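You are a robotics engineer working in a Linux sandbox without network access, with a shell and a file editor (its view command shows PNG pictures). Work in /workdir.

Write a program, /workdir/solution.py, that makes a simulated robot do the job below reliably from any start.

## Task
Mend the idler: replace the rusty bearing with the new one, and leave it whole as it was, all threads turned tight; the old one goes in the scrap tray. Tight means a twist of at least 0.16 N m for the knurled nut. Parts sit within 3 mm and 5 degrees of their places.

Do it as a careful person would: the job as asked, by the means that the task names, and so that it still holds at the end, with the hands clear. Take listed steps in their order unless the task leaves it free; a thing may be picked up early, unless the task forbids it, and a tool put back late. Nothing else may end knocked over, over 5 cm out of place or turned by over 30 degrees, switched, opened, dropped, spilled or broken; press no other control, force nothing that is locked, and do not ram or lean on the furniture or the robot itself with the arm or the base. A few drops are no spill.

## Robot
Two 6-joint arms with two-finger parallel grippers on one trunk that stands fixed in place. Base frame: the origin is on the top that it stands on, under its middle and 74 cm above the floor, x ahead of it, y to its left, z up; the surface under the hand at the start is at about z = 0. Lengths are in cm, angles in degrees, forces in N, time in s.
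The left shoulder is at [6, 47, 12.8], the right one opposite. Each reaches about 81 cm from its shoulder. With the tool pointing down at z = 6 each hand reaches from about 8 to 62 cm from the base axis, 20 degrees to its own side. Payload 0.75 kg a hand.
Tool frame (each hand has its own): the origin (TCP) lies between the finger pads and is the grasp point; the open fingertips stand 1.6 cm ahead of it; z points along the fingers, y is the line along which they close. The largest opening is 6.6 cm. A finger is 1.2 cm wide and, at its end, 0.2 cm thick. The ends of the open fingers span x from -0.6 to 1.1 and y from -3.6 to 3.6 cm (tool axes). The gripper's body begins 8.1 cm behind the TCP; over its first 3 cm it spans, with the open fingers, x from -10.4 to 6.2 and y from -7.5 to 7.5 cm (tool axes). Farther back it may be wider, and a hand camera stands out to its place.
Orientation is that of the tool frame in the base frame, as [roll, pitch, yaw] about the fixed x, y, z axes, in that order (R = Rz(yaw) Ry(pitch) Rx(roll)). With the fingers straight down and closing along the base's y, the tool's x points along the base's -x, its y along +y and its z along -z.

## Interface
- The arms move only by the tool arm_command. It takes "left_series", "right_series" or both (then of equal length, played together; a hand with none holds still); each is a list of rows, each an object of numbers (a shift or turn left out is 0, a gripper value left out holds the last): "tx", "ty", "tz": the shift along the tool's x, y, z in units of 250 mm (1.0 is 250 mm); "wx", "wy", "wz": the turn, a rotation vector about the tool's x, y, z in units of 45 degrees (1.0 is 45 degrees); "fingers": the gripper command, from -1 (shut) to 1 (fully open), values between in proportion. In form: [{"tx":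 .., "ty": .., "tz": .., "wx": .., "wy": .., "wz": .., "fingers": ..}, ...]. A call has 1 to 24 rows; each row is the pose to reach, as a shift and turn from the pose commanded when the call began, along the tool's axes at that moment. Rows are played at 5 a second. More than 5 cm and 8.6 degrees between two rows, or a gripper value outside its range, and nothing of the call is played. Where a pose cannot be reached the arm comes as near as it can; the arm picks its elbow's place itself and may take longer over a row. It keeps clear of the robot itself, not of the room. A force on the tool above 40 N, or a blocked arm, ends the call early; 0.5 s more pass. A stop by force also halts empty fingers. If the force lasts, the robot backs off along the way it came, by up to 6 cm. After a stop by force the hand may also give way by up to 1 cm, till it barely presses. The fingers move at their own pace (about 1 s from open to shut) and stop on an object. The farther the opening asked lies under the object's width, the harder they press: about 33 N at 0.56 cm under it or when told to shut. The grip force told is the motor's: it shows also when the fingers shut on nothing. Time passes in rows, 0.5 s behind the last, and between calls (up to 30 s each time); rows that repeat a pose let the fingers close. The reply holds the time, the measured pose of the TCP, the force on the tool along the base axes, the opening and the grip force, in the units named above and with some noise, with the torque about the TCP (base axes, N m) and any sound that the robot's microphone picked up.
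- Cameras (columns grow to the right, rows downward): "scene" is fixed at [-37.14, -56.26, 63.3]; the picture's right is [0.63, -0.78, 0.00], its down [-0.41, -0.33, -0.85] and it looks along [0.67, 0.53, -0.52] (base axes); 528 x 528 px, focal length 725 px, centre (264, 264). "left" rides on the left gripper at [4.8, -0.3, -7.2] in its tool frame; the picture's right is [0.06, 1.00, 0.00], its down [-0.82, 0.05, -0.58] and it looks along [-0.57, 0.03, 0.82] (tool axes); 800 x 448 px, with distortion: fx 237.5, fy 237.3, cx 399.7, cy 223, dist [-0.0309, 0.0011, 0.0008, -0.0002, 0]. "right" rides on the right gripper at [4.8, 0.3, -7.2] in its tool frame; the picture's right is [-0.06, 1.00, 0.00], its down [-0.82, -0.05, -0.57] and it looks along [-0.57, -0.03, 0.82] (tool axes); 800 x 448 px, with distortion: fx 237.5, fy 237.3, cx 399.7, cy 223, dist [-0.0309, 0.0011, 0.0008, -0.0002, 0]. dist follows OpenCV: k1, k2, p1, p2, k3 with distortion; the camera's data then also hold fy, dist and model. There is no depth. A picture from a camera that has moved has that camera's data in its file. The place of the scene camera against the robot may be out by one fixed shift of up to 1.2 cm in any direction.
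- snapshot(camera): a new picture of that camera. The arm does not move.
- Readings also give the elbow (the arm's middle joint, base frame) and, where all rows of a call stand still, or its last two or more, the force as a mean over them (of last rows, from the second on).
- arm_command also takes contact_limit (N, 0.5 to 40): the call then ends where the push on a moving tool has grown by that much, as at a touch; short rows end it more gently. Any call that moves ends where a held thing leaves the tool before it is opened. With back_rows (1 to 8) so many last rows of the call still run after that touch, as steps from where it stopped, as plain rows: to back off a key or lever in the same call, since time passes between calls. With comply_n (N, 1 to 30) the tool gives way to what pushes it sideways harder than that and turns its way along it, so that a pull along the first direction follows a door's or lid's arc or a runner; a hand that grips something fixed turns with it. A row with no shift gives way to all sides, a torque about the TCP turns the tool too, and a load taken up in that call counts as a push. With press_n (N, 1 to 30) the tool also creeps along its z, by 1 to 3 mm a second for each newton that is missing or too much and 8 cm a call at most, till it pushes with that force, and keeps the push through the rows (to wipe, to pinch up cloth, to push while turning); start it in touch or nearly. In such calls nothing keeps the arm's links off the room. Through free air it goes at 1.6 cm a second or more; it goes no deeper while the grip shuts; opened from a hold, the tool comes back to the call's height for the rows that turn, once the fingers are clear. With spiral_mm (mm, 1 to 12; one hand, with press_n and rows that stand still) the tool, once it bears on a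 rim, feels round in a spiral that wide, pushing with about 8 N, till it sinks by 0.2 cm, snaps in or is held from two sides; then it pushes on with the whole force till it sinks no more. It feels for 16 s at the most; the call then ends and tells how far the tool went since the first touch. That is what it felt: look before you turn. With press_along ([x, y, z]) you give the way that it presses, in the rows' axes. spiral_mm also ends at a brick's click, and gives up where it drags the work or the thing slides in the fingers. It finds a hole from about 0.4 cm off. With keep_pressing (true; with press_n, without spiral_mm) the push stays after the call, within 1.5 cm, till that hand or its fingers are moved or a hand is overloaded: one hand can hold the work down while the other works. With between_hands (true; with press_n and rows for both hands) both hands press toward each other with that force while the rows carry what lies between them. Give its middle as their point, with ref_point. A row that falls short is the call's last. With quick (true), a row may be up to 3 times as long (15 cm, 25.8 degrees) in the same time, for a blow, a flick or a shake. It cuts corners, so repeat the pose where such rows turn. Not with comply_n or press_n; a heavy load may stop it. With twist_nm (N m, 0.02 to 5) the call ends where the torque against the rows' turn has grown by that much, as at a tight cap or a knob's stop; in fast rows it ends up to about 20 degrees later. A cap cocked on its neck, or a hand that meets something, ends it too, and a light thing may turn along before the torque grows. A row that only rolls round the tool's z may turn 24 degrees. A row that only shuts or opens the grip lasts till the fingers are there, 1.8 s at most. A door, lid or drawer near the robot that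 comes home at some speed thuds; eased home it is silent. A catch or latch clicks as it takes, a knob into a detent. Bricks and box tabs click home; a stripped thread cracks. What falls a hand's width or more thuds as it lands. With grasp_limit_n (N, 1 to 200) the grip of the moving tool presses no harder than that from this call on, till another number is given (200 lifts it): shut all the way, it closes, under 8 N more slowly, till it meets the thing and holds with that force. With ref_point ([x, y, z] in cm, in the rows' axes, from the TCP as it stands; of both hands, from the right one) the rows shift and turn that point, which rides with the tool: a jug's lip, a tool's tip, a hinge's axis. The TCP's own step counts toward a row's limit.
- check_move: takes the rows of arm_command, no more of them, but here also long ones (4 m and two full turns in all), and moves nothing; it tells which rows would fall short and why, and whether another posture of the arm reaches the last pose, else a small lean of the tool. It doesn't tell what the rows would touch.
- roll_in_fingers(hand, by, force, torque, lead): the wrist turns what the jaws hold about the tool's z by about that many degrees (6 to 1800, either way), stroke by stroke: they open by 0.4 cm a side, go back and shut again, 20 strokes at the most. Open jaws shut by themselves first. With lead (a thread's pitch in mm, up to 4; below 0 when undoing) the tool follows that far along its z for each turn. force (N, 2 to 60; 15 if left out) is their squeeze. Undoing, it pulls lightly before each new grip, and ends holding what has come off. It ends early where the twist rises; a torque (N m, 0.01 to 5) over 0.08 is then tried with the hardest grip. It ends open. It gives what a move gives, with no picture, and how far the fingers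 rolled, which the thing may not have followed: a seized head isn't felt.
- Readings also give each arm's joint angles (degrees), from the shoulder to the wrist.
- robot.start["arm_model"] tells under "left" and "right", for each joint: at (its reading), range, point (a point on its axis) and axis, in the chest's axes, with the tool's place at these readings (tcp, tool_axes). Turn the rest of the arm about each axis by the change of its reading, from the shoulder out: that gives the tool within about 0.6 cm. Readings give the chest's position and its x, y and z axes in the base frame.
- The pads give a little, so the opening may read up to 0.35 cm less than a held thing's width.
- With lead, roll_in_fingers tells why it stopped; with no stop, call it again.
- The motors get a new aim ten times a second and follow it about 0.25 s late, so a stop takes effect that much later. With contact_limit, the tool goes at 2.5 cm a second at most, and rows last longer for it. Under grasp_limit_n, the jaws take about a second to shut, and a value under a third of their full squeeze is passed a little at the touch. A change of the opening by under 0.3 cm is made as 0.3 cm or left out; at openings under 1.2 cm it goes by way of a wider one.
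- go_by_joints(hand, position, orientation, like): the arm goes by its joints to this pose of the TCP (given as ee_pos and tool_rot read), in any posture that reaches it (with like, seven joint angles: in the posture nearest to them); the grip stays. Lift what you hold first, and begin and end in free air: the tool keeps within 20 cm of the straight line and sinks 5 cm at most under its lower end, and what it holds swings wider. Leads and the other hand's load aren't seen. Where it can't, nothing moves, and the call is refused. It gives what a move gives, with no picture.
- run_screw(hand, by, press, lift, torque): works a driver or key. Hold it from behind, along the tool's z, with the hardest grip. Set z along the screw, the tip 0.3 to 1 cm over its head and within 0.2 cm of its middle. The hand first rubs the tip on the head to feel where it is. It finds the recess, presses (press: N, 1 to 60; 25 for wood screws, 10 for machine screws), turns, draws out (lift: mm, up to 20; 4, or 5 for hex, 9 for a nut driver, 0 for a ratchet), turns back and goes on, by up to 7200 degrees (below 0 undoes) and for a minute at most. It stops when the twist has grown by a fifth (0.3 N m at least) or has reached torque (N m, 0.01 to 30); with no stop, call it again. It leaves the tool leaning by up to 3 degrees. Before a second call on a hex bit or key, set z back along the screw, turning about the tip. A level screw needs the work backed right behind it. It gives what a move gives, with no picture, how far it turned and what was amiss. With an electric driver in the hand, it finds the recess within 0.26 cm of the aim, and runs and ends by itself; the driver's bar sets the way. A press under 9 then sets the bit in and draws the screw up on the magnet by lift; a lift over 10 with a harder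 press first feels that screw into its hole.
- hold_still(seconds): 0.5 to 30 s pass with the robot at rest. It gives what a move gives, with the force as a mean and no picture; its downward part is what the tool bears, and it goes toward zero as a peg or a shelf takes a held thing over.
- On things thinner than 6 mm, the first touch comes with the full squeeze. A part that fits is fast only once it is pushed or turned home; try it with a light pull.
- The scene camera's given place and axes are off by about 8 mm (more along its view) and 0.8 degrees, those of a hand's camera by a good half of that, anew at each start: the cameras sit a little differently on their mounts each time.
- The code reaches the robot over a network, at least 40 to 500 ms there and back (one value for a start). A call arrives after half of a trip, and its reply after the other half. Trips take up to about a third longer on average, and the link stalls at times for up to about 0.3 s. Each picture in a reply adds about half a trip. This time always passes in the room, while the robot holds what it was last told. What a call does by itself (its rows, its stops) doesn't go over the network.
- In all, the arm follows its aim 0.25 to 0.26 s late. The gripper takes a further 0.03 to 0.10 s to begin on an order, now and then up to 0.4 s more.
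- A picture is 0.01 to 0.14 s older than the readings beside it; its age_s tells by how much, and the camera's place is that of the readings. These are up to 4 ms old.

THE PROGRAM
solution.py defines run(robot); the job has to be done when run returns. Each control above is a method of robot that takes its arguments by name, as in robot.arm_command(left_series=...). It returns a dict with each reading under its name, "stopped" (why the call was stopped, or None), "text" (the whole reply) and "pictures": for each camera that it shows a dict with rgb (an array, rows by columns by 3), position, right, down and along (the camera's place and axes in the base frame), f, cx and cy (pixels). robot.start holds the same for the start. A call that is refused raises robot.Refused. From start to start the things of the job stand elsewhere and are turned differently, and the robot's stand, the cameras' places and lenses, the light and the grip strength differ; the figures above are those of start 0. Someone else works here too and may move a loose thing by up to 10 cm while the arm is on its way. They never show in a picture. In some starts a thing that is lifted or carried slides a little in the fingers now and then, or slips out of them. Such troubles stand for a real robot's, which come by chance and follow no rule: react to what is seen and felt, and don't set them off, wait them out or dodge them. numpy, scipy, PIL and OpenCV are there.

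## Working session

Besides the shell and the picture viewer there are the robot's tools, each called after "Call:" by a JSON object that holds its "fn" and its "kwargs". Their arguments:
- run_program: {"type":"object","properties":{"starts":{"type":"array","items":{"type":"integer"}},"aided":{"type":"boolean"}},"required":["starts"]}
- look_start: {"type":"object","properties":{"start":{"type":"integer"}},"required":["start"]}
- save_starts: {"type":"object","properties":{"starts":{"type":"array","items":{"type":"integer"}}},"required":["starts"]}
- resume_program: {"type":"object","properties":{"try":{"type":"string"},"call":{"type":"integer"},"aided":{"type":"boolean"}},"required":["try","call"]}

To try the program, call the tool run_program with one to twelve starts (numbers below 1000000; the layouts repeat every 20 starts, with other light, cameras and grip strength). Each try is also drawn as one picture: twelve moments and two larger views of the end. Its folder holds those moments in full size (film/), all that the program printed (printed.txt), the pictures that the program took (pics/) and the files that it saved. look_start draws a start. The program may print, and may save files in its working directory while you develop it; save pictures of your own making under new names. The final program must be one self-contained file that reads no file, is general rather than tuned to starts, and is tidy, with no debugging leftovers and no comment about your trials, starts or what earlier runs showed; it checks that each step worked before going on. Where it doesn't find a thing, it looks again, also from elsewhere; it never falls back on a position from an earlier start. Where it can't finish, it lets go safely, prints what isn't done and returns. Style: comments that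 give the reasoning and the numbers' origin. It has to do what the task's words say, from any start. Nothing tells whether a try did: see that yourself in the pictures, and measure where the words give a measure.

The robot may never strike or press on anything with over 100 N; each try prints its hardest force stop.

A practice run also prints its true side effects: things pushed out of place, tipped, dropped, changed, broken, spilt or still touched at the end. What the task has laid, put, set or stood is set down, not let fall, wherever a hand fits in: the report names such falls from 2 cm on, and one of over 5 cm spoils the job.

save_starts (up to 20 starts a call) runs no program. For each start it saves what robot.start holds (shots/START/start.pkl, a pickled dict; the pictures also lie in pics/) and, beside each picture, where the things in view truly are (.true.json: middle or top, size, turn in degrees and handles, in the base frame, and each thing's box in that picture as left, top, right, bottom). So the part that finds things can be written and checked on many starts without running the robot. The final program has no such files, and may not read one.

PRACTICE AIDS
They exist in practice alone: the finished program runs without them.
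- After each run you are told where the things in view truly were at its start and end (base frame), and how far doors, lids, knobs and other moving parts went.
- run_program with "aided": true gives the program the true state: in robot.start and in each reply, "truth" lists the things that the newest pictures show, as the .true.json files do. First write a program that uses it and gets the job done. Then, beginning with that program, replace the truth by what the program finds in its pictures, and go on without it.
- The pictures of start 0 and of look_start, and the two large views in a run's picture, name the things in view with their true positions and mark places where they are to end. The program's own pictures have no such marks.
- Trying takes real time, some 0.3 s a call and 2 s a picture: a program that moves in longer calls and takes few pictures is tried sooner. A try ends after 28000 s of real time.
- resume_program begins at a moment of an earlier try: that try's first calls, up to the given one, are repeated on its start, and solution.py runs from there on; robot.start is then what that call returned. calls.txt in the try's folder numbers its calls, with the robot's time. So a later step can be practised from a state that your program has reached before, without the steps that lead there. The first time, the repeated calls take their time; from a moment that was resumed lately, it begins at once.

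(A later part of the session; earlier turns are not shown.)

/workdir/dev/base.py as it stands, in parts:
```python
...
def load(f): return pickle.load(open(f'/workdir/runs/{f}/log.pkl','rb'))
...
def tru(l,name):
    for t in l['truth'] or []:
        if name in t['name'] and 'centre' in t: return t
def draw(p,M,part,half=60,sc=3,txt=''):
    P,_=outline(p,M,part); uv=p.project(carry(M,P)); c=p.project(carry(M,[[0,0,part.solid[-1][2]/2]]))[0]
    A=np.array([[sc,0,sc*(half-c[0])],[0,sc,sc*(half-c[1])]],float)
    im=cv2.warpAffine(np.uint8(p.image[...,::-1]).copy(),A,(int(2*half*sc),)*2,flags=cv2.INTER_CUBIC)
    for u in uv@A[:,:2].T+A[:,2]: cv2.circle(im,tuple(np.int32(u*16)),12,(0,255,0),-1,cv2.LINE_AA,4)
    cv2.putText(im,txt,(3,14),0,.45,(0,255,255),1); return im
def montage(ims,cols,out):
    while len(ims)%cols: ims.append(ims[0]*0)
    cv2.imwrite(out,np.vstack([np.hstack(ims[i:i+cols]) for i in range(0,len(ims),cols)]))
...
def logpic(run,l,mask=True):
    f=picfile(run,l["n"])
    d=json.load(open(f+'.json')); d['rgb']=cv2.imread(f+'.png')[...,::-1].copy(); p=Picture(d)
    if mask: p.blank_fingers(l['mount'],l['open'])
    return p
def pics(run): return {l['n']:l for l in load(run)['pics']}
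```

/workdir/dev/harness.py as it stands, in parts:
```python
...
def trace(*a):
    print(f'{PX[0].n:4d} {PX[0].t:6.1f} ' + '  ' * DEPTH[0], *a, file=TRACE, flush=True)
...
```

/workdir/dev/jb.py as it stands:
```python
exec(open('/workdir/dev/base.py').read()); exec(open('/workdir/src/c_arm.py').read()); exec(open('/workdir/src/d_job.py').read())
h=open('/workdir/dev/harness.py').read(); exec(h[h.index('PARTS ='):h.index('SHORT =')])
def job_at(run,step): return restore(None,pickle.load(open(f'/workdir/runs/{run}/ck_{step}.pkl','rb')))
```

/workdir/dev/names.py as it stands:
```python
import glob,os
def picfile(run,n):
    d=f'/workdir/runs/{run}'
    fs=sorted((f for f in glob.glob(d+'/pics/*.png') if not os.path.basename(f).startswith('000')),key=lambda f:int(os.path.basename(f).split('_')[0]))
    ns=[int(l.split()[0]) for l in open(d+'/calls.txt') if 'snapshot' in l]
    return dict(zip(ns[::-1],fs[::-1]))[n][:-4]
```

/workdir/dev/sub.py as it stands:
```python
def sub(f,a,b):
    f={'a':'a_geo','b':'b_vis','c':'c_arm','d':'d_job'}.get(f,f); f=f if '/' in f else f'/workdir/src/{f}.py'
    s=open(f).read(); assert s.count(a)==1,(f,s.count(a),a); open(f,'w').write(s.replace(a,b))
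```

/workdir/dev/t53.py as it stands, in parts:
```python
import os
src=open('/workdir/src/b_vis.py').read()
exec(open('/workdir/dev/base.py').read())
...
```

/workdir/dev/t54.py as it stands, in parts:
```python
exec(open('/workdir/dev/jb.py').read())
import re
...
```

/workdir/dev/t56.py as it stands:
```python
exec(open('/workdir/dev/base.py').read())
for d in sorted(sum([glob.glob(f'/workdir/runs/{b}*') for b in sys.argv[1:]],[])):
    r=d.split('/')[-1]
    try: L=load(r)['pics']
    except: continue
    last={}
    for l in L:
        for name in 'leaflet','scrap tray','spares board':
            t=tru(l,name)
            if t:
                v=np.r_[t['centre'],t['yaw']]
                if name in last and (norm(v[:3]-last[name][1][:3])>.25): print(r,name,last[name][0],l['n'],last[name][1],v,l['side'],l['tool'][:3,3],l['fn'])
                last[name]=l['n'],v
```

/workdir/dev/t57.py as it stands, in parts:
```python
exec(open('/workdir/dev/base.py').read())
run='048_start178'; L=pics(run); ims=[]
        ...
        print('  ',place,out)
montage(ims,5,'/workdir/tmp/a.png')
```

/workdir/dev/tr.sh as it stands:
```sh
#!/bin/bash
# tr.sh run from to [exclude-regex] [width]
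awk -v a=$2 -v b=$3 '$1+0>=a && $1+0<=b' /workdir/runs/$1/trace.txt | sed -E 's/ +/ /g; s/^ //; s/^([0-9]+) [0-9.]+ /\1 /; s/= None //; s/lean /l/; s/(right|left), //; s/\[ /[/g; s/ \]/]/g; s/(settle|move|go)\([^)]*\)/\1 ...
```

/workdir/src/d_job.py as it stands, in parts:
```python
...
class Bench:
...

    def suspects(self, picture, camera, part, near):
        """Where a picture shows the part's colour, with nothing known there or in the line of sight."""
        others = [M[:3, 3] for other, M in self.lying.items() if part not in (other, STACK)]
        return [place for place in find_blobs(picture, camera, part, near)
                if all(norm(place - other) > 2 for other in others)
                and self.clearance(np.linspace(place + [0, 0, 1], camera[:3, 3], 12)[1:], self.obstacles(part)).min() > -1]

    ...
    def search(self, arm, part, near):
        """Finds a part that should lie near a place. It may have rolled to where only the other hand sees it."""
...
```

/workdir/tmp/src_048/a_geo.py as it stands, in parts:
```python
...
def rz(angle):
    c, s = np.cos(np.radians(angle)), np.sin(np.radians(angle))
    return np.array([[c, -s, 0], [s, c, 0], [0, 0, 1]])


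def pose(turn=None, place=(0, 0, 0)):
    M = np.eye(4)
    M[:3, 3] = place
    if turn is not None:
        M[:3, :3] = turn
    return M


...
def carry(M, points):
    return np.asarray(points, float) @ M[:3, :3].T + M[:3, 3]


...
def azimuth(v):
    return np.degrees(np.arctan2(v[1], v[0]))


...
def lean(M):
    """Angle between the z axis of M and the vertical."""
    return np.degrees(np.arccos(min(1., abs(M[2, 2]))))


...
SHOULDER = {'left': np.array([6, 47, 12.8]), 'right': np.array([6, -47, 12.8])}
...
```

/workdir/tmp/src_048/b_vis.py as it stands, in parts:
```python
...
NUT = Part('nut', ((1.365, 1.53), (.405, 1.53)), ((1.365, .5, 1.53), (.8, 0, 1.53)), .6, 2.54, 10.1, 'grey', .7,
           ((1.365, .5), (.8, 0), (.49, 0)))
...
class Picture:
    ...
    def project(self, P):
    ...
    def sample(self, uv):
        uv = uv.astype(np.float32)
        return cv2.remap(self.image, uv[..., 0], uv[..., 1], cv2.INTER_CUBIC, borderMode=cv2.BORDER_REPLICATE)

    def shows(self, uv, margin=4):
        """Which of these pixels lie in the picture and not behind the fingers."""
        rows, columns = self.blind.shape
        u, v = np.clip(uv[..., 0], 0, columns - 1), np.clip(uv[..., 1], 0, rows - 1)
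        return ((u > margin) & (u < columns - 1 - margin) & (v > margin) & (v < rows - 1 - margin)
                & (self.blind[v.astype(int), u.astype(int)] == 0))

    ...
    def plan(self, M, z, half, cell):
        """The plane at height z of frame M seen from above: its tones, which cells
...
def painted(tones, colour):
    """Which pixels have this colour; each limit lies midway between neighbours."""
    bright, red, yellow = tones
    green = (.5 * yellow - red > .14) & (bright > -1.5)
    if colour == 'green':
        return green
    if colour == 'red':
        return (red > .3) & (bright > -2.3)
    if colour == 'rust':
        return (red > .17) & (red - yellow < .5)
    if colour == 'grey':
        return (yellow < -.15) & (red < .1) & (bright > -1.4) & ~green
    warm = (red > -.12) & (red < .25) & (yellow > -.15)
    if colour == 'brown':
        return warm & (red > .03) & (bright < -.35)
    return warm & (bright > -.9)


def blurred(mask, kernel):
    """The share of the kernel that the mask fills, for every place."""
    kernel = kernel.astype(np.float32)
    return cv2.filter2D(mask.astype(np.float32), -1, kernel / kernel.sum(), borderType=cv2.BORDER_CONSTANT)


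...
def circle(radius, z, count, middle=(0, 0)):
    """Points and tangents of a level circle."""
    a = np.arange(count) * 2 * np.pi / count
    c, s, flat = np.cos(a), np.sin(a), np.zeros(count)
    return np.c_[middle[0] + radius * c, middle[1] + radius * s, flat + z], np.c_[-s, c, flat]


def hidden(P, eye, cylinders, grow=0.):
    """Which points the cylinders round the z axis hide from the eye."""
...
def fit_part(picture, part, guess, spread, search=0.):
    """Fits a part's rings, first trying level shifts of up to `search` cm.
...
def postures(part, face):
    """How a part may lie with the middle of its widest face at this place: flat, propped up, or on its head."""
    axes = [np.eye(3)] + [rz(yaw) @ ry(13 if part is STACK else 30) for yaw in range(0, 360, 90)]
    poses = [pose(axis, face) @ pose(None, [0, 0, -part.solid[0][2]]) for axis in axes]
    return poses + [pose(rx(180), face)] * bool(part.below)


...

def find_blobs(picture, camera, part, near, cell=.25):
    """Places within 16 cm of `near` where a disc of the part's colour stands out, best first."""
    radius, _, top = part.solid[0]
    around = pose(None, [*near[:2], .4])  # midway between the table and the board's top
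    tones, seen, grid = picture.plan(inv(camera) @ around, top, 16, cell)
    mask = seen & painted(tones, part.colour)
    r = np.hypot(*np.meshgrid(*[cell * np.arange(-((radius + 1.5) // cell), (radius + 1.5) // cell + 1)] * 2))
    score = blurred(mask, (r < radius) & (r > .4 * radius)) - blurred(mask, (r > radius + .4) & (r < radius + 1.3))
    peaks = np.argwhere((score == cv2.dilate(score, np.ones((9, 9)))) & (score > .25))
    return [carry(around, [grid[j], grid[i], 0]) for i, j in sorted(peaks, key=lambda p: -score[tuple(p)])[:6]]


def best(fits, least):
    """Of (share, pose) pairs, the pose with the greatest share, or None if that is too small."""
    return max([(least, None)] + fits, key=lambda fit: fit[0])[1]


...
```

```bash
cd /workdir; cat > dev/t59.py <<'E'
import glob,re,sys,numpy as np
for f in sorted(glob.glob(f'/workdir/runs/{sys.argv[1]}*/trace.txt')):
    tr=None; last=''; out=[]
    for l in open(f):
        if 'TRUE knurled' in l: tr=l[l.index('['):].strip()
        if '===== drop' in l: out.append('\n  '+' '.join(l.split()[-2:]))
        m=re.search(r'(spot|spot_on_edge)\(.*= (\[.*?\])/([\d.]+)',l)
        if m and out:
            p=np.array(m[2][1:-1].split(),float); t=np.array(eval(tr[:tr.index(']')+1]))
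            out.append(f"{l.split()[0]}{'E' if 'edge' in m[1] else ''}:"+('ok' if np.linalg.norm((p-t)[:2])<2.5 else f'FALSE{p.round()[:2]}')+f'/{float(m[3]):.0f}')
    print(f.split('/')[-2],*out)
E
python3 dev/t59.py 049
```

```text
049_start178 
  drop 0 149:ok/1 152:ok/1 250:ok/1 
  drop 1 295:ok/7 298:ok/2 385:ok/2 
  drop 2 436E:FALSE[23.  4.]/90 469E:FALSE[ 43. -19.]/89
049_start182 
  drop 0 140:ok/1 143:ok/2 229:ok/2 
  drop 1 290E:FALSE[ 37. -16.]/88 301E:FALSE[ 35. -15.]/89 329E:FALSE[ 38. -15.]/88 349E:FALSE[ 38. -15.]/88 369E:FALSE[ 38. -15.]/88 389E:FALSE[ 38. -15.]/88 409E:FALSE[ 38. -15.]/88 429E:FALSE[ 38. -15.]/88 449E:FALSE[ 38. -15.]/88 474E:FALSE[ 38. -15.]/88 494E:FALSE[ 38. -15.]/89 522E:FALSE[22. -2.]/90
049_start189 
  drop 0 126:ok/21 160E:FALSE[40. 34.]/88 179E:FALSE[40. 34.]/88 195E:FALSE[39. 34.]/89 211E:FALSE[40. 34.]/87 227E:FALSE[40. 34.]/88 249:ok/42 306:ok/2 
  drop 1 339:ok/0 344:ok/2 
  drop 2 394:ok/2 399:ok/2 447:ok/2 495:ok/3 544:ok/2 592:ok/3 641:ok/3 682:ok/2 730:ok/2 777:ok/3 825:ok/2 870:ok/2 918:ok/3 959:ok/3 1007:ok/3 1049:ok/3 1090:ok/2
049_start191 
  drop 0 128:ok/1 133:ok/2 138:ok/1 173:ok/1 208E:ok/89 219E:ok/90 256:ok/1 
  drop 1 320:ok/6 325:ok/3 351:FALSE[ 8. 20.]/2 356:FALSE[ 8. 20.]/2 449:ok/0 
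  drop 2 543E:FALSE[45. 36.]/88 554E:FALSE[45. 39.]/88 570E:FALSE[45. 39.]/87 588E:FALSE[45. 37.]/88 603E:FALSE[45. 36.]/88 618E:FALSE[45. 39.]/89 636E:FALSE[45. 39.]/88 652E:FALSE[46. 39.]/90 671E:FALSE[46. 39.]/89 694E:FALSE[46. 39.]/88 710E:FALSE[45. 37.]/88 725E:FALSE[45. 39.]/88 743E:FALSE[46. 39.]/88 759E:FALSE[46. 39.]/88 777E:FALSE[45. 37.]/88 792E:FALSE[46. 39.]/89 808E:FALSE[45. 37.]/88
049_start192 
  drop 0 145:ok/1 150:ok/2 
  drop 1 185:FALSE[38.  7.]/2 190:FALSE[38.  7.]/3 290:ok/0 
  drop 2 348E:FALSE[6. 0.]/90 359E:ok/90 401E:FALSE[4. 2.]/89 420E:FALSE[ 8. -6.]/90 434E:FALSE[ 8. -5.]/90 475E:ok/90 530E:FALSE[12. 16.]/89 539E:FALSE[12. 16.]/89 569:ok/0 
  drop 3 617E:FALSE[6. 1.]/90 628E:FALSE[4. 3.]/89 648E:FALSE[4. 3.]/90
049_start194 
  drop 0 144:ok/4 149:ok/3 185:ok/2 
  drop 1 237:ok/2 242:ok/1 340:ok/2 
  drop 2 385E:ok/88 471E:FALSE[ 30. -28.]/88 481E:FALSE[ 27. -25.]/89 499E:FALSE[ 30. -26.]/88 518E:FALSE[ 32. -26.]/88 537E:FALSE[ 34. -26.]/88 557E:FALSE[ 34. -26.]/88
049_start195 
  drop 0 125:FALSE[20. -7.]/1 130:FALSE[20. -7.]/2 222:ok/2 
  drop 1 273:FALSE[27. -4.]/1 278:FALSE[27. -4.]/2 369:ok/2 
  drop 2 416E:FALSE[29. 10.]/88 439E:FALSE[31. 10.]/89 457E:FALSE[31.  9.]/89 480E:FALSE[33.  5.]/88 500E:FALSE[36.  5.]/90 607E:FALSE[-2.  3.]/90
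049_start197 
  drop 0 181E:FALSE[43.  4.]/86 202E:FALSE[44.  6.]/86 296E:FALSE[ 48. -12.]/89 315E:FALSE[ 48. -12.]/88 340E:FALSE[ 49. -10.]/89 365E:FALSE[ 48. -12.]/88 390E:FALSE[ 48. -12.]/87 415E:FALSE[ 47. -12.]/88 439E:FALSE[ 48. -12.]/89 468E:FALSE[ 47. -12.]/88 492E:FALSE[ 48. -12.]/88 536E:FALSE[ 4. -2.]/89
```

```bash
cd /workdir && cat > dev/t60.py <<'E'
exec(open('/workdir/dev/base.py').read())
ims=[]
for run in sorted(r.split('/')[-1] for r in glob.glob('/workdir/runs/049_*')):
    seen={}
    for l in load(run)['pics']:
        t=tru(l,'nut')
        if t and 50<t['tilt']<130 and t['centre'][2]<3 and not l['part'] and l['fn'].startswith('view'):
            key=tuple(np.round(np.array(t['centre'])/3))
            P=carry(inv(l['cam']),t['centre'])
            if norm(P)>36 or seen.get(key,0)>=5: continue
            p=logpic(run,l); c=p.project(P[None])
            if not p.shows(c,10)[0]: continue
            seen[key]=seen.get(key,0)+1
            half=5*237/norm(P); sc=80/half; c=c[0]
            A=np.array([[sc,0,sc*(half-c[0])],[0,sc,sc*(half-c[1])]],float)
            im=cv2.warpAffine(np.uint8(p.image[...,::-1]).copy(),A,(160,160),flags=cv2.INTER_CUBIC)
            cv2.putText(im,f"{run[-3:]} {l['n']} {norm(P):.0f} {l['fn'][5:8]}",(2,12),0,.4,(0,255,255),1); ims.append(im)
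montage(ims,10,'/workdir/tmp/a.png'); print(len(ims))
E
python3 dev/t60.py
```

```text
30
```

View /workdir/tmp/a.png

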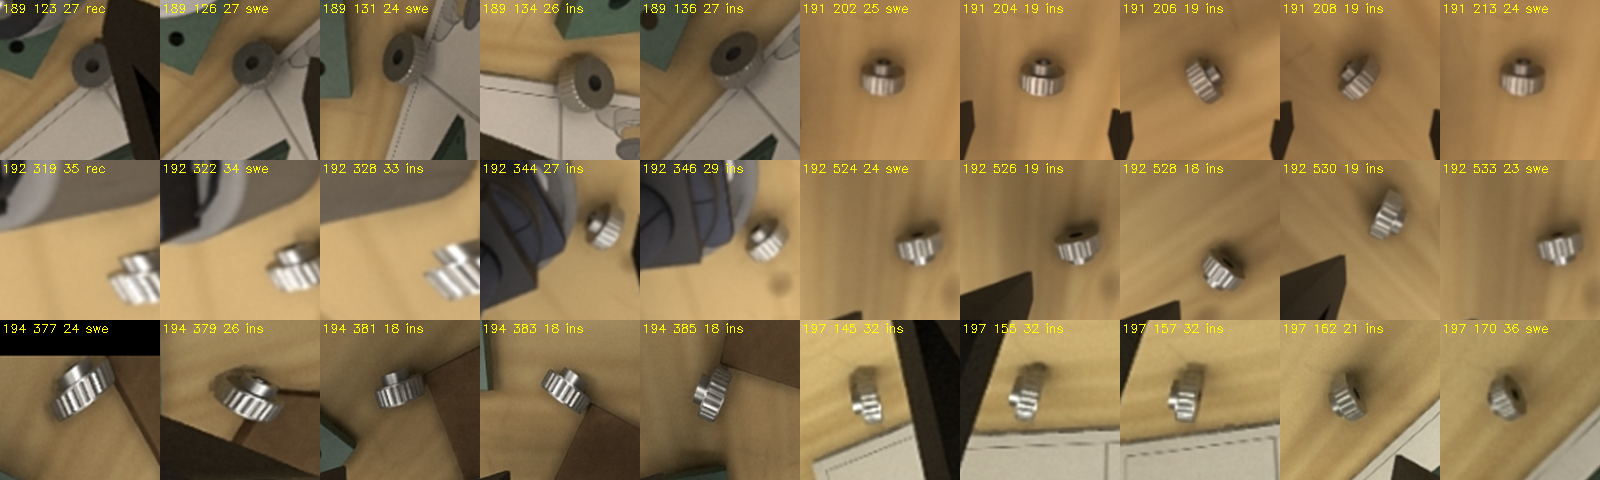

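```bash
cd /workdir && dev/tr.sh 049_start194 385 440 'spot\(\) $|sighted|inspect|sweep' 150 | head -40; echo; dev/tr.sh 049_start189 399 420 'spot\(\) $|sighted|inspect|sweep' 150 | head -20;  grep STOPPED runs/049_start194/trace.txt | cut -c1-120 | head -20
```

```text
385 spot_on_edge([3], nut, [17.86 30.12 0.4]) = [17.21 31.05 1.35]/88.5 
385 < search = [17.21 31.05 1.35]/88.5 tip [5.59 9.3 9.4] l6.7 q5 41 open 4.72 Mz 0.06 
387 < recover tip [5.59 9.3 9.4] l6.7 q5 41 open 4.72 Mz 0.06 
389 go tip [6.99 10.78 14.14] l9.9 q5 3 open 5.00 Mz -0.03 
391 go tip [-6.1 -0.7 9.77] l0.3 q5 -59 open 5.00 Mz -0.01 
393 go tip [7.36 10.83 9.55] l4.0 q5 4 open 5.00 Mz 0.02 
395 go tip [4.62 6.43 9.71] l0.2 q5 3 open 5.00 Mz -0.02 
397 go tip [11.91 15.06 22.08] l11.9 q5 4 open 5.00 Mz -0.04 
399 go tip [1.38 3.12 9.77] l0.3 q5 35 open 5.00 Mz 0.00 
401 go tip [8.52 4.36 22.83] l0.2 q5 3 open 5.00 Mz -0.06 
403 go tip [18.24 -3.3 21.64] l0.4 q5 -28 open 5.00 Mz -0.05 
405 go tip [-4.78 2.72 22.47] l3.4 q5 4 open 5.00 Mz 0.02 
407 go tip [3.13 -1.1 9.8] l0.2 q5 -59 open 5.00 Mz -0.04 
409 go tip [3.13 -0.46 9.67] l0.4 q5 -49 open 5.00 Mz -0.03 
412 go tip [4.67 -4.41 9.9] l0.2 q5 113 open 5.00 Mz 0.02 
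413 spot_on_edge([3], nut, [15.75 14.5 0.4]) 
415 go tip [1.83 -3.06 9.67] l0.2 q5 -28 open 5.00 Mz -0.04 
417 go tip [-0.36 -3.42 9.75] l0.3 q5 34 open 5.00 Mz 0.00 
420 go tip [-3.25 -5.07 9.95] l0.2 q5 -110 open 5.00 Mz -0.01 
423 go tip [-0.86 -3.8 9.77] l0.2 q5 24 open 5.00 Mz -0.02 
424 spot_on_edge([3], nut, [10.75 13.25 0.4]) 
425 go tip [21.65 17.95 22.67] l0.2 q5 3 open 5.00 Mz -0.01 
427 go tip [14.2 32.21 21.72] l17.3 q5 4 open 5.00 Mz -0.01 
429 go tip [22.03 4.17 22.76] l0.1 q5 3 open 5.00 Mz 0.02 
431 go tip [8.76 -9.78 22.81] l0.2 q5 3 open 5.00 Mz 0.04 
433 go tip [21.37 31.35 22.85] l0.3 q5 4 open 5.00 Mz -0.03 
435 go tip [-4.74 -9.72 22.94] l0.4 q5 3 open 5.00 Mz 0.02 
438 go tip [27.99 9.09 32.1] l4.1 q5 -72 open 5.00 Mz 0.01 
440 go tip [27.43 3.5 28.92] l2.2 q5 -33 open 5.00 Mz -0.06 

399 spot() = [34.59 18.45 -0.05]/2.2 
399 < search = [34.59 18.45 -0.05]/2.2 tip [6.34 2.84 15.75] l0.4 q5 -3 open 5.04 Mz -0.01 
400 go tip [7.52 4.1 10.91] l2.5 q5 46 open 5.04 Mz -0.03 
402 go tip [4.98 1.57 10.83] l2.3 q5 -52 open 5.04 Mz -0.02 
403 < examine = [34.65 18.43 -0.1]/0.0 tip [4.98 1.57 10.83] l2.3 q5 -52 open 5.04 Mz -0.02 
406 go tip [7.69 1.18 5.56] l25.0 q5 122 open 4.12 Mz 0.11 
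407 refit() = ([34.62 18.27 -0.04]/0.0,0.92) 
408 move tip [8.25 1.02 3.76] l26.2 q5 116 open 4.12 Mz 0.15 
417 settle tip [8.1 1.38 3.55] l25.4 q5 116 open 4.16 Mz 0.61 
418 TRUE step pulley [27.0, 15.8, 6.4] 1 0
418 TRUE flanged bush [27.1, 15.8, 8.4] 1 0
418 TRUE end washer [27.0, 15.8, 9.9] 0 0
418 refit() = ([34.59 18.23 -0.06]/0.0,0.90) 
419 move tip [8.85 0.95 2.41] l27.3 q5 112 open 4.12 Mz -0.22 
420 STOPPED stopped in row 3 (left hand): the force on the tool passed its limit at 40 N (the readings are from after the stop); the commanded pose is
 564 1151.4        STOPPED stopped in row 3 (right hand): the force on the tool passed its limit at 40 N (the readings a
 571 1160.5        STOPPED stopped in row 3 (right hand): the force on the tool passed its limit at 40 N (the readings a
 573 1162.4        STOPPED stopped in row 5 (right hand): the force on the tool passed its limit at 53 N (the readings a
 574 1163.7        STOPPED stopped in row 3 (right hand): the force on the tool passed its limit at 53 N (the readings a
 575 1165.0        STOPPED stopped in row 3 (right hand): the force on the tool passed its limit at 58 N (the readings a
 576 1166.2        STOPPED stopped in row 3 (right hand): the force on the tool passed its limit at 49 N (the readings a
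 577 1167.5        STOPPED stopped in row 3 (right hand): the force on the tool passed its limit at 59 N (the readings a
 578 1168.7        STOPPED stopped in row 3 (right hand): the force on the tool passed its limit at 55 N (the readings a
 579 1169.9        STOPPED stopped in row 3 (right hand): the force on the tool passed its limit at 57 N (the readings a
 580 1171.1        STOPPED stopped in row 3 (right hand): the force on the tool passed its limit at 48 N (the readings a
 581 1172.3        STOPPED stopped in row 3 (right hand): the force on the tool passed its limit at 48 N (the readings a
 582 1173.5        STOPPED stopped in row 3 (right hand): the force on the tool passed its limit at 54 N (the readings a
```

```bash
cd /workdir && dev/tr.sh 049_start192 359 385 'spot\(\) $|sighted|inspect|sweep' 150 | head -30; echo;  dev/tr.sh 049_start192 475 524 'spot\(\) $|sighted|inspect|sweep|settle' 150 | head -30; python3 dev/t56.py 049
```

```text
359 spot_on_edge([3], nut, [7.74 -5.7 0.4]) = [7.15 -4.72 1.36]/89.6 
359 < search = [7.15 -4.72 1.36]/89.6 tip [-18.83 -12.48 13.12] l0.3 q5 54 open 4.97 Mz 0.00 
362 go tip [-21.32 -13.69 5.76] l24.4 q5 -101 open 2.99 Mz -0.17 
363 refit() = ([7. -4.69 1.21]/89.6,0.55) 
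364 move tip [-21.59 -13.83 3.09] l25.1 q5 -98 open 2.99 Mz -0.13 
364 settle tip [-21.59 -13.83 3.09] l25.1 q5 -98 open 2.99 Mz -0.13 
365 refit() = ([6.99 -4.7 1.29]/89.6,0.63) 
366 move tip [-21.2 -14.09 1.35] l25.6 q5 -97 open 2.95 Mz -0.15 
375 settle tip [-21.11 -14.1 1.14] l25.7 q5 -97 open 2.92 Mz 0.06 
376 refit() = ([7.1 -4.46 0.4]/89.5,0.38) 
377 move tip [-20.55 -14.02 0.9] l26.6 q5 -95 open 2.99 Mz -0.09 

475 spot_on_edge([3], nut, [7.98 -6.02 0.4]) = [7.28 -4.81 1.35]/89.8 
475 < search = [7.28 -4.81 1.35]/89.8 tip [-18.82 -12.76 13.] l0.5 q5 54 open 4.97 Mz 0.03 
478 go tip [-20.94 -13.93 5.75] l24.4 q5 -99 open 2.99 Mz -0.19 
479 refit() = ([7.09 -4.81 1.43]/89.9,0.60) 
480 move tip [-21.39 -14.02 3.37] l24.9 q5 -97 open 2.99 Mz -0.16 
481 refit() = ([7.16 -4.77 1.35]/90.0,0.52) 
482 move tip [-21.21 -14.21 1.11] l25.3 q5 -95 open 2.95 Mz -0.14 
492 refit() = ([7.36 -4.58 1.45]/89.9,0.45) 
493 move tip [-20.13 -13.58 0.66] l23.9 q5 -95 open 2.99 Mz 0.01 
503 refit() = ([7.13 -4.72 1.33]/89.9,0.55) 
504 grip(nut, [7.13 -4.72 1.33]/89.9, 200) = True tip [-21.4 -13.78 0.91] l25.2 q5 -94 open 1.48 Mz 0.05 part [-21.28 -13.7 1.32]/70.9 
505 move tip [-21.27 -14.01 2.94] l25.3 q5 -97 open 1.48 Mz 0.17 part [-21.64 -13.2 3.36]/89.9 
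505 free_place(12, [1]) = [12. 17. 0.]/0.0 
508 go tip [-16.84 8.64 3.47] l24.6 q5 49 open 1.48 Mz 0.13 part [-16.55 7.8 3.89]/89.9 
509 TRUE knurled nut [9.8, 16.8, 3.9] 90 -154.0
509 measure_held(left) = False tip [-16.84 8.64 3.47] l24.6 q5 49 open 1.48 Mz 0.13 part [-16.55 7.8 3.89]/89.9 held [0.06 0.88 -0.43]/89.7
510 move tip [-16.82 8.63 1.7] l24.7 q5 47 open 1.48 Mz 0.08 part [-16.53 7.79 2.13]/89.7 
518 lower([12. 17. -0.55]/25.0) = True tip [-16.8 8.71 0.83] l25.2 q5 47 open 1.48 Mz 0.18 part [-16.52 7.87 1.25]/89.9 
521 move tip [-16.72 8.31 4.53] l25.0 q5 50 open 3.56 Mz -0.12 
522 TRUE knurled nut [9.8, 16.6, 1.3] 90 -154.0
522 refit() = ([12.36 16.11 1.25]/90.0,0.00) 
523 go tip [-16.63 10.24 15.04] l0.3 q5 3 open 3.56 Mz -0.04 
049_start182 leaflet 304 308 [ 45.4   4.1  13.3 -94. ] [ 46.1   4.6  13.3 -93. ] right [ 35.83 -13.64   3.7 ] close_in/carry_clear
049_start182 leaflet 498 503 [ 46.2   4.5  13.3 -93. ] [ 47.1   4.7  13.3 -91. ] right [ 38.49 -16.18   3.55] close_in/carry_clear
049_start194 leaflet 306 312 [ 37.4  -5.8  13.3 -93. ] [ 37.9  -6.9  13.3 -94. ] left [41.24 28.29  5.86] close_in/grasp
049_start194 leaflet 314 316 [ 38.   -7.1  13.3 -95. ] [ 38.5  -7.6  13.3 -96. ] left [41.36 28.55  0.88] close_in/grasp
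049_start194 leaflet 484 487 [ 38.5  -7.7  13.3 -96. ] [ 39.1  -7.5  13.3 -95. ] right [ 28.42 -25.06   4.24] close_in/carry_clear
049_start194 leaflet 503 506 [ 39.1  -7.5  13.3 -95. ] [ 40.1  -7.3  13.3 -93. ] right [ 31.12 -27.37   3.38] close_in/carry_clear
049_start194 leaflet 522 525 [ 40.1  -7.3  13.3 -93. ] [ 41.   -7.   13.3 -91. ] right [ 32.6  -27.31   3.63] close_in/carry_clear
049_start194 leaflet 541 544 [ 41.   -7.   13.3 -91. ] [ 41.7  -6.8  13.3 -90. ] right [ 33.91 -27.24   3.73] close_in/carry_clear
049_start194 leaflet 561 572 [ 41.7  -6.8  13.3 -90. ] [ 42.3  -6.5  13.3 -89. ] right [ 34.85 -26.91   3.67] close_in/carry_clear
049_start194 leaflet 572 583 [ 42.3  -6.5  13.3 -89. ] [ 43.6  -5.9  13.3 -93. ] right [ 34.82 -25.81   3.26] close_in/carry_clear
049_start195 leaflet 460 463 [ 40.   12.6  13.3 -94. ] [ 41.9  12.4  13.3 -91. ] left [30.14  8.77  3.26] close_in/carry_clear
049_start195 leaflet 480 484 [ 41.9  12.4  13.3 -91. ] [ 42.2  12.3  13.3 -90. ] left [32.1   5.17  6.42] close_in/carry_clear
049_start195 leaflet 500 505 [ 42.3  12.3  13.3 -90. ] [ 43.8  12.5  13.3 -94. ] left [35.05  4.42  7.64] close_in/carry_clear
049_start197 leaflet 207 213 [ 52.7  10.6  13.3 -91. ] [ 55.3  10.1  13.3 -91. ] left [41.89  5.87  0.91] close_in/carry_clear
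```

```bash
cd /workdir && python3 - <<'E'
exec(open('/workdir/dev/sub.py').read())
s=open('src/b_vis.py').read()
a=s.index("def find_blobs("); b=s.index("def best(fits")
new='''def find_blobs(picture, camera, part, near, lone=False, cell=.25):
    """Places within 16 cm of `near` where a disc of the part's colour stands out, best first. A part
    on its edge shows as a mere speck, which counts if it is `lone`: two thirds surrounded by plain ground."""
    radius, _, top = part.solid[0]
    around = pose(None, [*near[:2], .4])  # midway between the table and the board's top
    tones, seen, grid = picture.plan(inv(camera) @ around, top, 16, cell)
    mask = seen & painted(tones, part.colour)
    ground = seen & ~mask & np.any([painted(tones, colour) for colour in ('wood', 'brown', 'red', 'green')], 0)
    r = np.hypot(*np.meshgrid(*[cell * np.arange(-((radius + 1.5) // cell), (radius + 1.5) // cell + 1)] * 2))
    disc, surround = (r < radius) & ((r > .4 * radius) | lone), (r > radius + .4) & (r < radius + 1.3)
    score = blurred(mask, disc) - blurred(mask, surround)
    counts = (score > .12) & (blurred(ground, surround) > .65) if lone else score > .25
    peaks = np.argwhere((score == cv2.dilate(score, np.ones((9, 9)))) & counts)
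    return [carry(around, [grid[j], grid[i], 0]) for i, j in sorted(peaks, key=lambda p: -score[tuple(p)])[:6]]


'''
open('src/b_vis.py','w').write(s[:a]+new+s[b:])
sub('d',"def suspects(self, picture, camera, part, near):","def suspects(self, picture, camera, part, near, lone=False):")
sub('d',"return [place for place in find_blobs(picture, camera, part, near)","return [place for place in find_blobs(picture, camera, part, near, lone)")
E
cat > dev/t61.py <<'E'
exec(open('/workdir/dev/jb.py').read())
from multiprocessing import Pool
def gauge(l,P,Bt):
    sh=SHOULDER[l['side']]*[1,1,0]; d=azimuth(l['B'][:3,3]-sh)-azimuth(Bt-sh)
    return sh+rz(d)@(np.array(P)-sh)
def crop(p,l,W,txt):
    P=carry(inv(l['cam']),W); c=p.project(P[None])[0]; half=5*237/norm(P); sc=64/half
    A=np.array([[sc,0,sc*(half-c[0])],[0,sc,sc*(half-c[1])]],float)
    im=cv2.warpAffine(np.uint8(p.image[...,::-1]).copy(),A,(128,128),flags=cv2.INTER_CUBIC)
    cv2.putText(im,txt,(2,12),0,.4,(0,255,255),1); return im
def one(run):
    J=job_at(run,'drop0'); J.lying.pop(NUT,None); L=load(run)['pics']; Bt=np.array(next(tru(l,'bracket') for l in L if tru(l,'bracket'))['centre'])
    hit=miss=n=0; F=[]; Mi=[]; seen=[]
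    for l in L:
        if l['fn'] not in('view/sweep','view/inspect') or l['n']<100: continue
        p=logpic(run,l); t=tru(l,'nut'); cam=l['cam']; near=l['tool'][:3,3]+l['tool'][:3,2]*l['tool'][2,3]/-l['tool'][2,2]; n+=1
        S=J.suspects(p,cam,NUT,near,True); W=gauge(l,t['centre'],Bt) if t else np.ones(3)*999
        ok=[s for s in S if norm((s-W)[:2])<2.5]
        for s in S:
            if norm((s-W)[:2])>=2.5 and all(norm(s-x)>3 for x in seen): seen.append(s); F.append(crop(p,l,s+[0,0,1.5],f'F {run[-3:]} {l["n"]}'))
        if t and norm((W-near)[:2])<12 and p.shows(p.project(carry(inv(cam),W+circle(2.5,0,8)[0]))).all():
            hit+=bool(ok); miss+=not ok
            if not ok and len(Mi)<6: Mi.append(crop(p,l,W,f'M {run[-3:]} {l["n"]} {t["tilt"]}'))
    print(run,n,'hit',hit,'miss',miss,'false',len(F)); return F,Mi
if __name__=='__main__':
    R=Pool(4).map(one,sorted(r.split('/')[-1] for r in glob.glob('/workdir/runs/049_*')))
    montage(sum([r[0] for r in R],[])+sum([r[1] for r in R],[]),12,'/workdir/tmp/a.png')
E
python3 dev/t61.py
```

```text
049_start178 80 hit 7 miss 0 false 4
049_start194 91 hit 13 miss 0 false 7
049_start182 84 hit 3 miss 0 false 5
049_start195 89 hit 2 miss 0 false 10
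049_start189 58 hit 20 miss 9 false 6
049_start192 66 hit 36 miss 1 false 5
049_start191 129 hit 15 miss 0 false 7
049_start197 141 hit 25 miss 0 false 7
```

View /workdir/tmp/a.png

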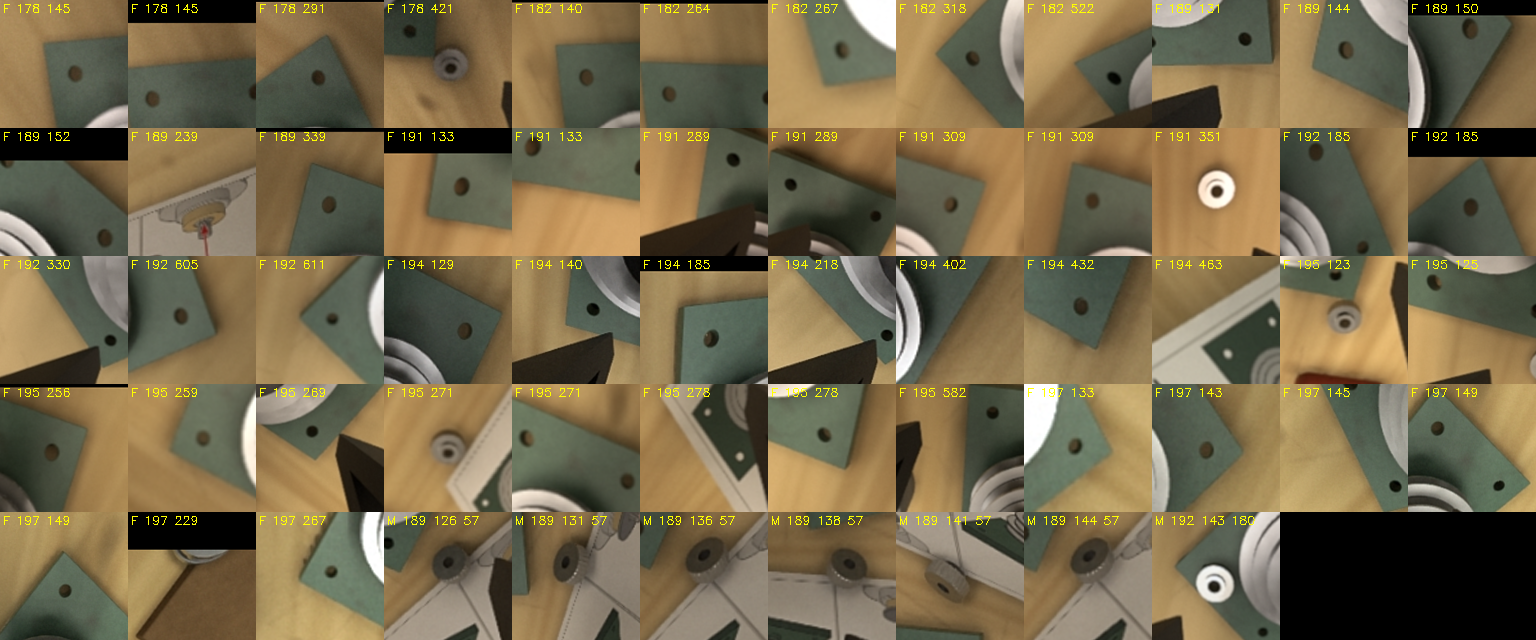

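```bash
cd /workdir && cat > dev/t62.py <<'E'
exec(open('/workdir/dev/t61.py').read().split("def one")[0])
for run in sorted(r.split('/')[-1] for r in glob.glob('/workdir/runs/049_*')):
    L=load(run)['pics']; Bt=np.array(next(tru(l,'bracket') for l in L if tru(l,'bracket'))['centre']); N=[];G=[]
    for l in L:
        if l['fn'] not in('view/sweep','view/inspect') or l['n']<100 or l['n']>400: continue
        p=logpic(run,l); t=tru(l,'nut'); cam=l['cam']
        P=carry(l['B'],[[a*7.2,b,1.65] for a in(-1,1) for b in np.arange(-2.5,2.6,.5)]); uv=p.project(carry(inv(cam),P)); ok=p.shows(uv)&~hidden(carry(inv(l['B']),P),(inv(l['B'])@cam)[:3,3],[(5,3,11)])
        b,r,y=p.tones(p.sample(uv[None])[0][ok]); G+=list(.5*y-r)
        if t:
            W=gauge(l,t['centre'],Bt)
            if norm(W[:2]-l['B'][:2,3])>12:
                (b,r,y),seen,_=p.plan(inv(cam)@pose(None,W),0,2,.25); m=seen&painted((b,r,y),'grey'); N+=list((.5*y-r)[m])
    print(run,'plate',np.percentile(G,[1,5,25,50]),'nut',np.percentile(N,[5,50,90,99]) if N else '')
run='049_start178'; L=pics(run); J=job_at(run,'drop2'); ims=[]
for n,l in L.items():
    if 415<n<445:
        p=logpic(run,l); cam=l['cam']
        for place in find_blobs(p,cam,NUT,np.array([23,4,0])):
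            if norm(place[:2]-[23,4])<3:
                M,s=fit_part(p,NUT,inv(cam)@postures(NUT,place+[0,0,1.53])[-1],(1,1,.5,15,15,.01),.6)
                print(n,l['fn'],place,round(s,2),(cam@M)[:3,3],lean(cam@M),[x for x in J.suspects(p,cam,NUT,np.array([23,4,0])) if norm(x-place)<.1]); ims.append(draw(p,M,NUT,30,3,f'{n} {s:.2f}'))
montage(ims,7,'/workdir/tmp/a.png')
E
python3 dev/t62.py
```

```text
049_start178 plate [0.1  0.14 0.17 0.22] nut [-0.04 -0.03 -0.02 -0.01]
049_start182 plate [0.14 0.17 0.23 0.26] nut [-0.04 -0.03 -0.02 -0.02]
049_start189 plate [0.12 0.14 0.18 0.21] nut [-0.03 -0.03 -0.02 -0.01]
049_start191 plate [0.13 0.15 0.17 0.21] nut [-0.05 -0.04 -0.03 -0.03]
049_start192 plate [-0.04 -0.    0.19  0.22] nut [-0.04 -0.03 -0.02 -0.01]
049_start194 plate [0.14 0.15 0.18 0.21] nut [-0.04 -0.03 -0.02 -0.01]
049_start195 plate [0.1  0.13 0.16 0.19] nut [-0.04 -0.03  0.01  0.02]
049_start197 plate [0.12 0.14 0.18 0.22] nut [-0.05 -0.03 -0.02 -0.01]
419 view/sweep [23.75  4.25  0.4 ] 0.29 [24.17  4.57  2.22] 23.35374246609643 [array([23.75,  4.25,  0.4 ])]
423 view/inspect [21.   2.5  0.4] 0.2 [21.21  2.41  1.67] 11.610081179545247 [array([21. ,  2.5,  0.4])]
429 view/inspect [20.75  4.75  0.4 ] 0.17 [20.31  4.97  2.2 ] 11.00056394396034 [array([20.75,  4.75,  0.4 ])]
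429 view/inspect [25.25  3.25  0.4 ] 0.2 [25.63  2.47  1.98] 5.061762829994198 [array([25.25,  3.25,  0.4 ])]
431 view/inspect [25.5   3.75  0.4 ] 0.13 [25.06  4.02  1.74] 9.706115530030267 [array([25.5 ,  3.75,  0.4 ])]
431 view/inspect [21.5  3.   0.4] 0.23 [21.04  3.57  1.84] 11.17710923329012 [array([21.5,  3. ,  0.4])]
433 view/inspect [23.5   3.75  0.4 ] 0.27 [23.46  3.25  1.96] 3.710799156921844 [array([23.5 ,  3.75,  0.4 ])]
433 view/inspect [25.75  3.5   0.4 ] 0.19 [26.05  3.59  1.97] 7.3094311809684855 [array([25.75,  3.5 ,  0.4 ])]
439 view/sweep [25.5  3.5  0.4] 0.31 [25.61  3.51  1.95] 11.450353331728062 [array([25.5,  3.5,  0.4])]
443 view/inspect [21.   2.5  0.4] 0.17 [20.3   2.49  1.64] 7.678270731227445 [array([21. ,  2.5,  0.4])]
```

View /workdir/tmp/a.png

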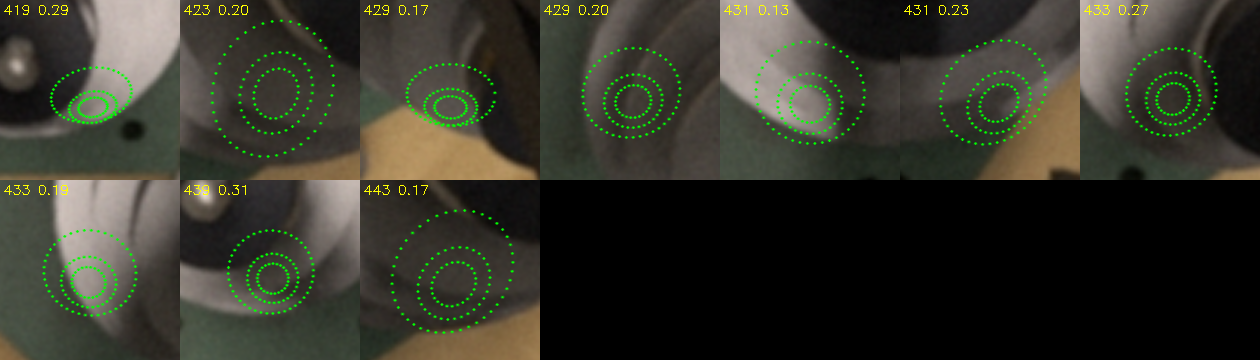

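```bash
cd /workdir && python3 - <<'E'
exec(open('/workdir/dev/sub.py').read())
sub('b','''    green = (.5 * yellow - red > .14) & (bright > -1.5)
    if colour == 'green':
        return green
''','''    green = .5 * yellow - red
    if colour == 'green':
        return (green > .14) & (bright > -1.5)
''')
sub('b',"(bright > -1.4) & ~green","(bright > -1.4) & (green < .06)")
E
cat > dev/t62.py <<'E'
exec(open('/workdir/dev/t61.py').read().split("def one")[0])
run='049_start178'; L=pics(run); J=job_at(run,'drop2'); ims=[]
l=L[421]; near=l['tool'][:3,3]*[1,1,0]; W=J.suspects(logpic(run,l),l['cam'],NUT,near,True)[0]; print(W)
for n,l in L.items():
    if 410<n<600:
        p=logpic(run,l); cam=l['cam']
        for place in find_blobs(p,cam,NUT,W):
            if norm(place-W)<2:
                M,s=fit_part(p,NUT,inv(cam)@postures(NUT,place+[0,0,1.53])[-1],(1,1,.5,15,15,.01),.6)
                print(n,l['fn'],place,round(s,2),(cam@M)[:3,3],round(lean(cam@M)),len([x for x in J.suspects(p,cam,NUT,W) if norm(x-place)<.1])); ims.append(draw(p,M,NUT,25,3,f'{n} {s:.2f}'))
montage(ims,8,'/workdir/tmp/a.png')
E
python3 dev/t62.py; dev/tr.sh 049_start178 409 437 'sighted|go tip' 130
```

```text
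[21.28  9.47  0.4 ]
416 view/recover [21.53  9.22  0.4 ] 0.0 [20.93  9.33  1.93] 0 1
417 height_on_shaft/g [21.53  9.22  0.4 ] 0.0 [20.93  9.33  1.93] 0 1
419 view/sweep [21.53  9.22  0.4 ] 0.29 [21.04  9.27  1.89] 4 1
421 view/inspect [21.28  9.47  0.4 ] 0.58 [21.43  9.89  1.49] 1 1
423 view/inspect [21.78  9.47  0.4 ] 0.54 [21.46  9.87  1.7 ] 2 1
426 view/inspect [20.78  9.47  0.4 ] 0.67 [21.45  9.81  1.4 ] 0 1
429 view/inspect [22.03  9.22  0.4 ] 0.59 [21.51  9.95  1.63] 1 1
431 view/inspect [21.53  9.22  0.4 ] 0.52 [21.47  9.69  1.91] 3 1
433 view/inspect [21.78  9.47  0.4 ] 0.54 [21.48  9.93  1.74] 2 1
436 view/inspect [21.28  9.47  0.4 ] 0.68 [21.45  9.86  1.57] 1 1
439 view/sweep [21.28  9.47  0.4 ] 0.59 [21.43  9.93  1.55] 3 1
441 view/inspect [21.28  9.22  0.4 ] 0.55 [21.44  9.83  1.53] 1 1
443 view/inspect [21.78  9.47  0.4 ] 0.58 [21.39  9.9   1.58] 2 1
446 view/inspect [20.78  9.47  0.4 ] 0.69 [21.46  9.79  1.45] 1 1
449 view/inspect [22.03  9.22  0.4 ] 0.56 [21.7  9.8  1.9] 2 1
453 view/inspect [21.53  8.97  0.4 ] 0.56 [21.6   9.82  1.66] 0 1
455 view/inspect [20.78  9.47  0.4 ] 0.36 [21.09  9.22  2.29] 3 1
455 view/inspect [21.03  9.47  0.4 ] 0.76 [21.36  9.61  2.02] 2 1
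457 view/sweep [21.28  9.22  0.4 ] 0.55 [21.33  9.89  1.48] 6 1
459 view/sweep [21.28  9.22  0.4 ] 0.36 [21.36  9.52  2.19] 20 1
461 view/sweep [20.78  8.97  0.4 ] 0.59 [20.98  9.43  2.07] 3 1
463 view/sweep [21.78  9.47  0.4 ] 0.52 [21.55 10.08  1.82] 1 1
465 view/inspect [22.03  9.47  0.4 ] 0.27 [21.65  9.69  2.32] 9 1
493 view/sweep [21.78  9.47  0.4 ] 0.43 [21.83  9.59  2.37] 2 1
495 view/sweep [21.78  9.47  0.4 ] 0.33 [21.21 10.2   1.87] 13 1
495 view/sweep [22.03  9.47  0.4 ] 0.44 [21.91  9.91  2.23] 2 1
497 view/sweep [21.53  9.47  0.4 ] 0.31 [21.21  9.95  2.12] 3 1
499 view/sweep [21.78  9.47  0.4 ] 0.5 [21.53 10.03  1.86] 5 1
503 view/inspect [22.28  9.22  0.4 ] 0.36 [22.06  9.67  2.07] 12 1
515 view/sweep [20.53  9.47  0.4 ] 0.27 [21.36  9.54  2.01] 10 1
519 view/sweep [21.28  9.22  0.4 ] 0.37 [21.35  9.5   2.18] 16 1
521 view/inspect [21.28  9.22  0.4 ] 0.52 [21.48  9.87  1.5 ] 1 1
523 view/inspect [21.78  9.47  0.4 ] 0.62 [21.45  9.86  1.69] 1 1
526 view/inspect [20.78  9.47  0.4 ] 0.63 [21.41  9.8   1.39] 1 1
528 view/inspect [21.53  9.22  0.4 ] 0.52 [21.54  9.91  1.65] 4 1
530 view/inspect [22.03  9.22  0.4 ] 0.58 [21.49 10.05  1.6 ] 1 1
532 view/inspect [21.28  8.97  0.4 ] 0.7 [21.31  9.43  2.07] 0 1
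545 view/sweep [21.78  9.47  0.4 ] 0.33 [21.54  9.96  2.16] 9 1
547 view/sweep [22.03  9.47  0.4 ] 0.45 [21.79 10.01  2.11] 2 1
549 view/sweep [21.53  9.47  0.4 ] 0.38 [21.23  9.91  2.14] 13 1
551 view/sweep [21.78  9.47  0.4 ] 0.59 [21.53 10.06  1.87] 2 1
555 view/inspect [22.03  9.47  0.4 ] 0.48 [21.85  9.94  2.21] 2 1
565 view/sweep [20.53  9.22  0.4 ] 0.27 [21.24  9.59  2.03] 10 1
573 view/sweep [21.28  9.22  0.4 ] 0.4 [21.46  9.62  2.03] 17 1
575 view/inspect [21.28  9.22  0.4 ] 0.57 [21.44  9.82  1.54] 1 1
577 view/inspect [21.78  9.47  0.4 ] 0.58 [21.39  9.91  1.6 ] 1 1
580 view/inspect [20.78  9.47  0.4 ] 0.62 [21.47  9.81  1.41] 0 1
582 view/inspect [21.53  9.47  0.4 ] 0.63 [21.49 10.03  1.43] 1 1
584 view/inspect [22.03  9.22  0.4 ] 0.56 [21.44  9.98  1.55] 1 1
587 view/inspect [21.53  9.47  0.4 ] 0.64 [21.48  9.96  1.53] 1 1
589 view/inspect [21.28  8.97  0.4 ] 0.59 [21.49  9.48  1.94] 5 1
591 view/inspect [21.03  9.47  0.4 ] 0.78 [21.39  9.67  1.91] 2 1
409 ===== drop 2
414 move tip [-0.84 0.9 15.38] l1.0 q5 3 open 4.71 Mz -0.01 
417 height_on_shaft(nut, 0.20) tip [-0.33 -1.84 13.65] l0.7 q5 1 open 4.71 Mz 0.00 
419 spot() 
421 spot() 
423 spot() 
426 spot() 
426 spot_on_edge([3], nut, [20.77 9.55 0.4]) 
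426 < inspect tip [-6.93 7.44 11.55] l11.8 q5 60 open 4.71 Mz 0.10 
429 spot() 
429 < inspect tip [5.95 -0.49 10.55] l0.3 q5 -60 open 4.71 Mz -0.05 
431 spot() 
433 spot() 
436 spot() 
436 spot_on_edge([3], nut, [23.27 3.8 0.4]) = [22.51 3.94 1.37]/89.8 
436 < inspect = [22.51 3.94 1.37]/89.8 tip [-2.68 4.52 10.29] l0.3 q5 83 open 4.71 Mz -0.03 
436 < sweep = [22.51 3.94 1.37]/89.8 tip [-2.68 4.52 10.29] l0.3 q5 83 open 4.71 Mz -0.03 
436 < search = [22.51 3.94 1.37]/89.8 tip [-2.68 4.52 10.29] l0.3 q5 83 open 4.71 Mz -0.03 
436 < recover tip [-2.68 4.52 10.29] l0.3 q5 83 open 4.71 Mz -0.03 
```

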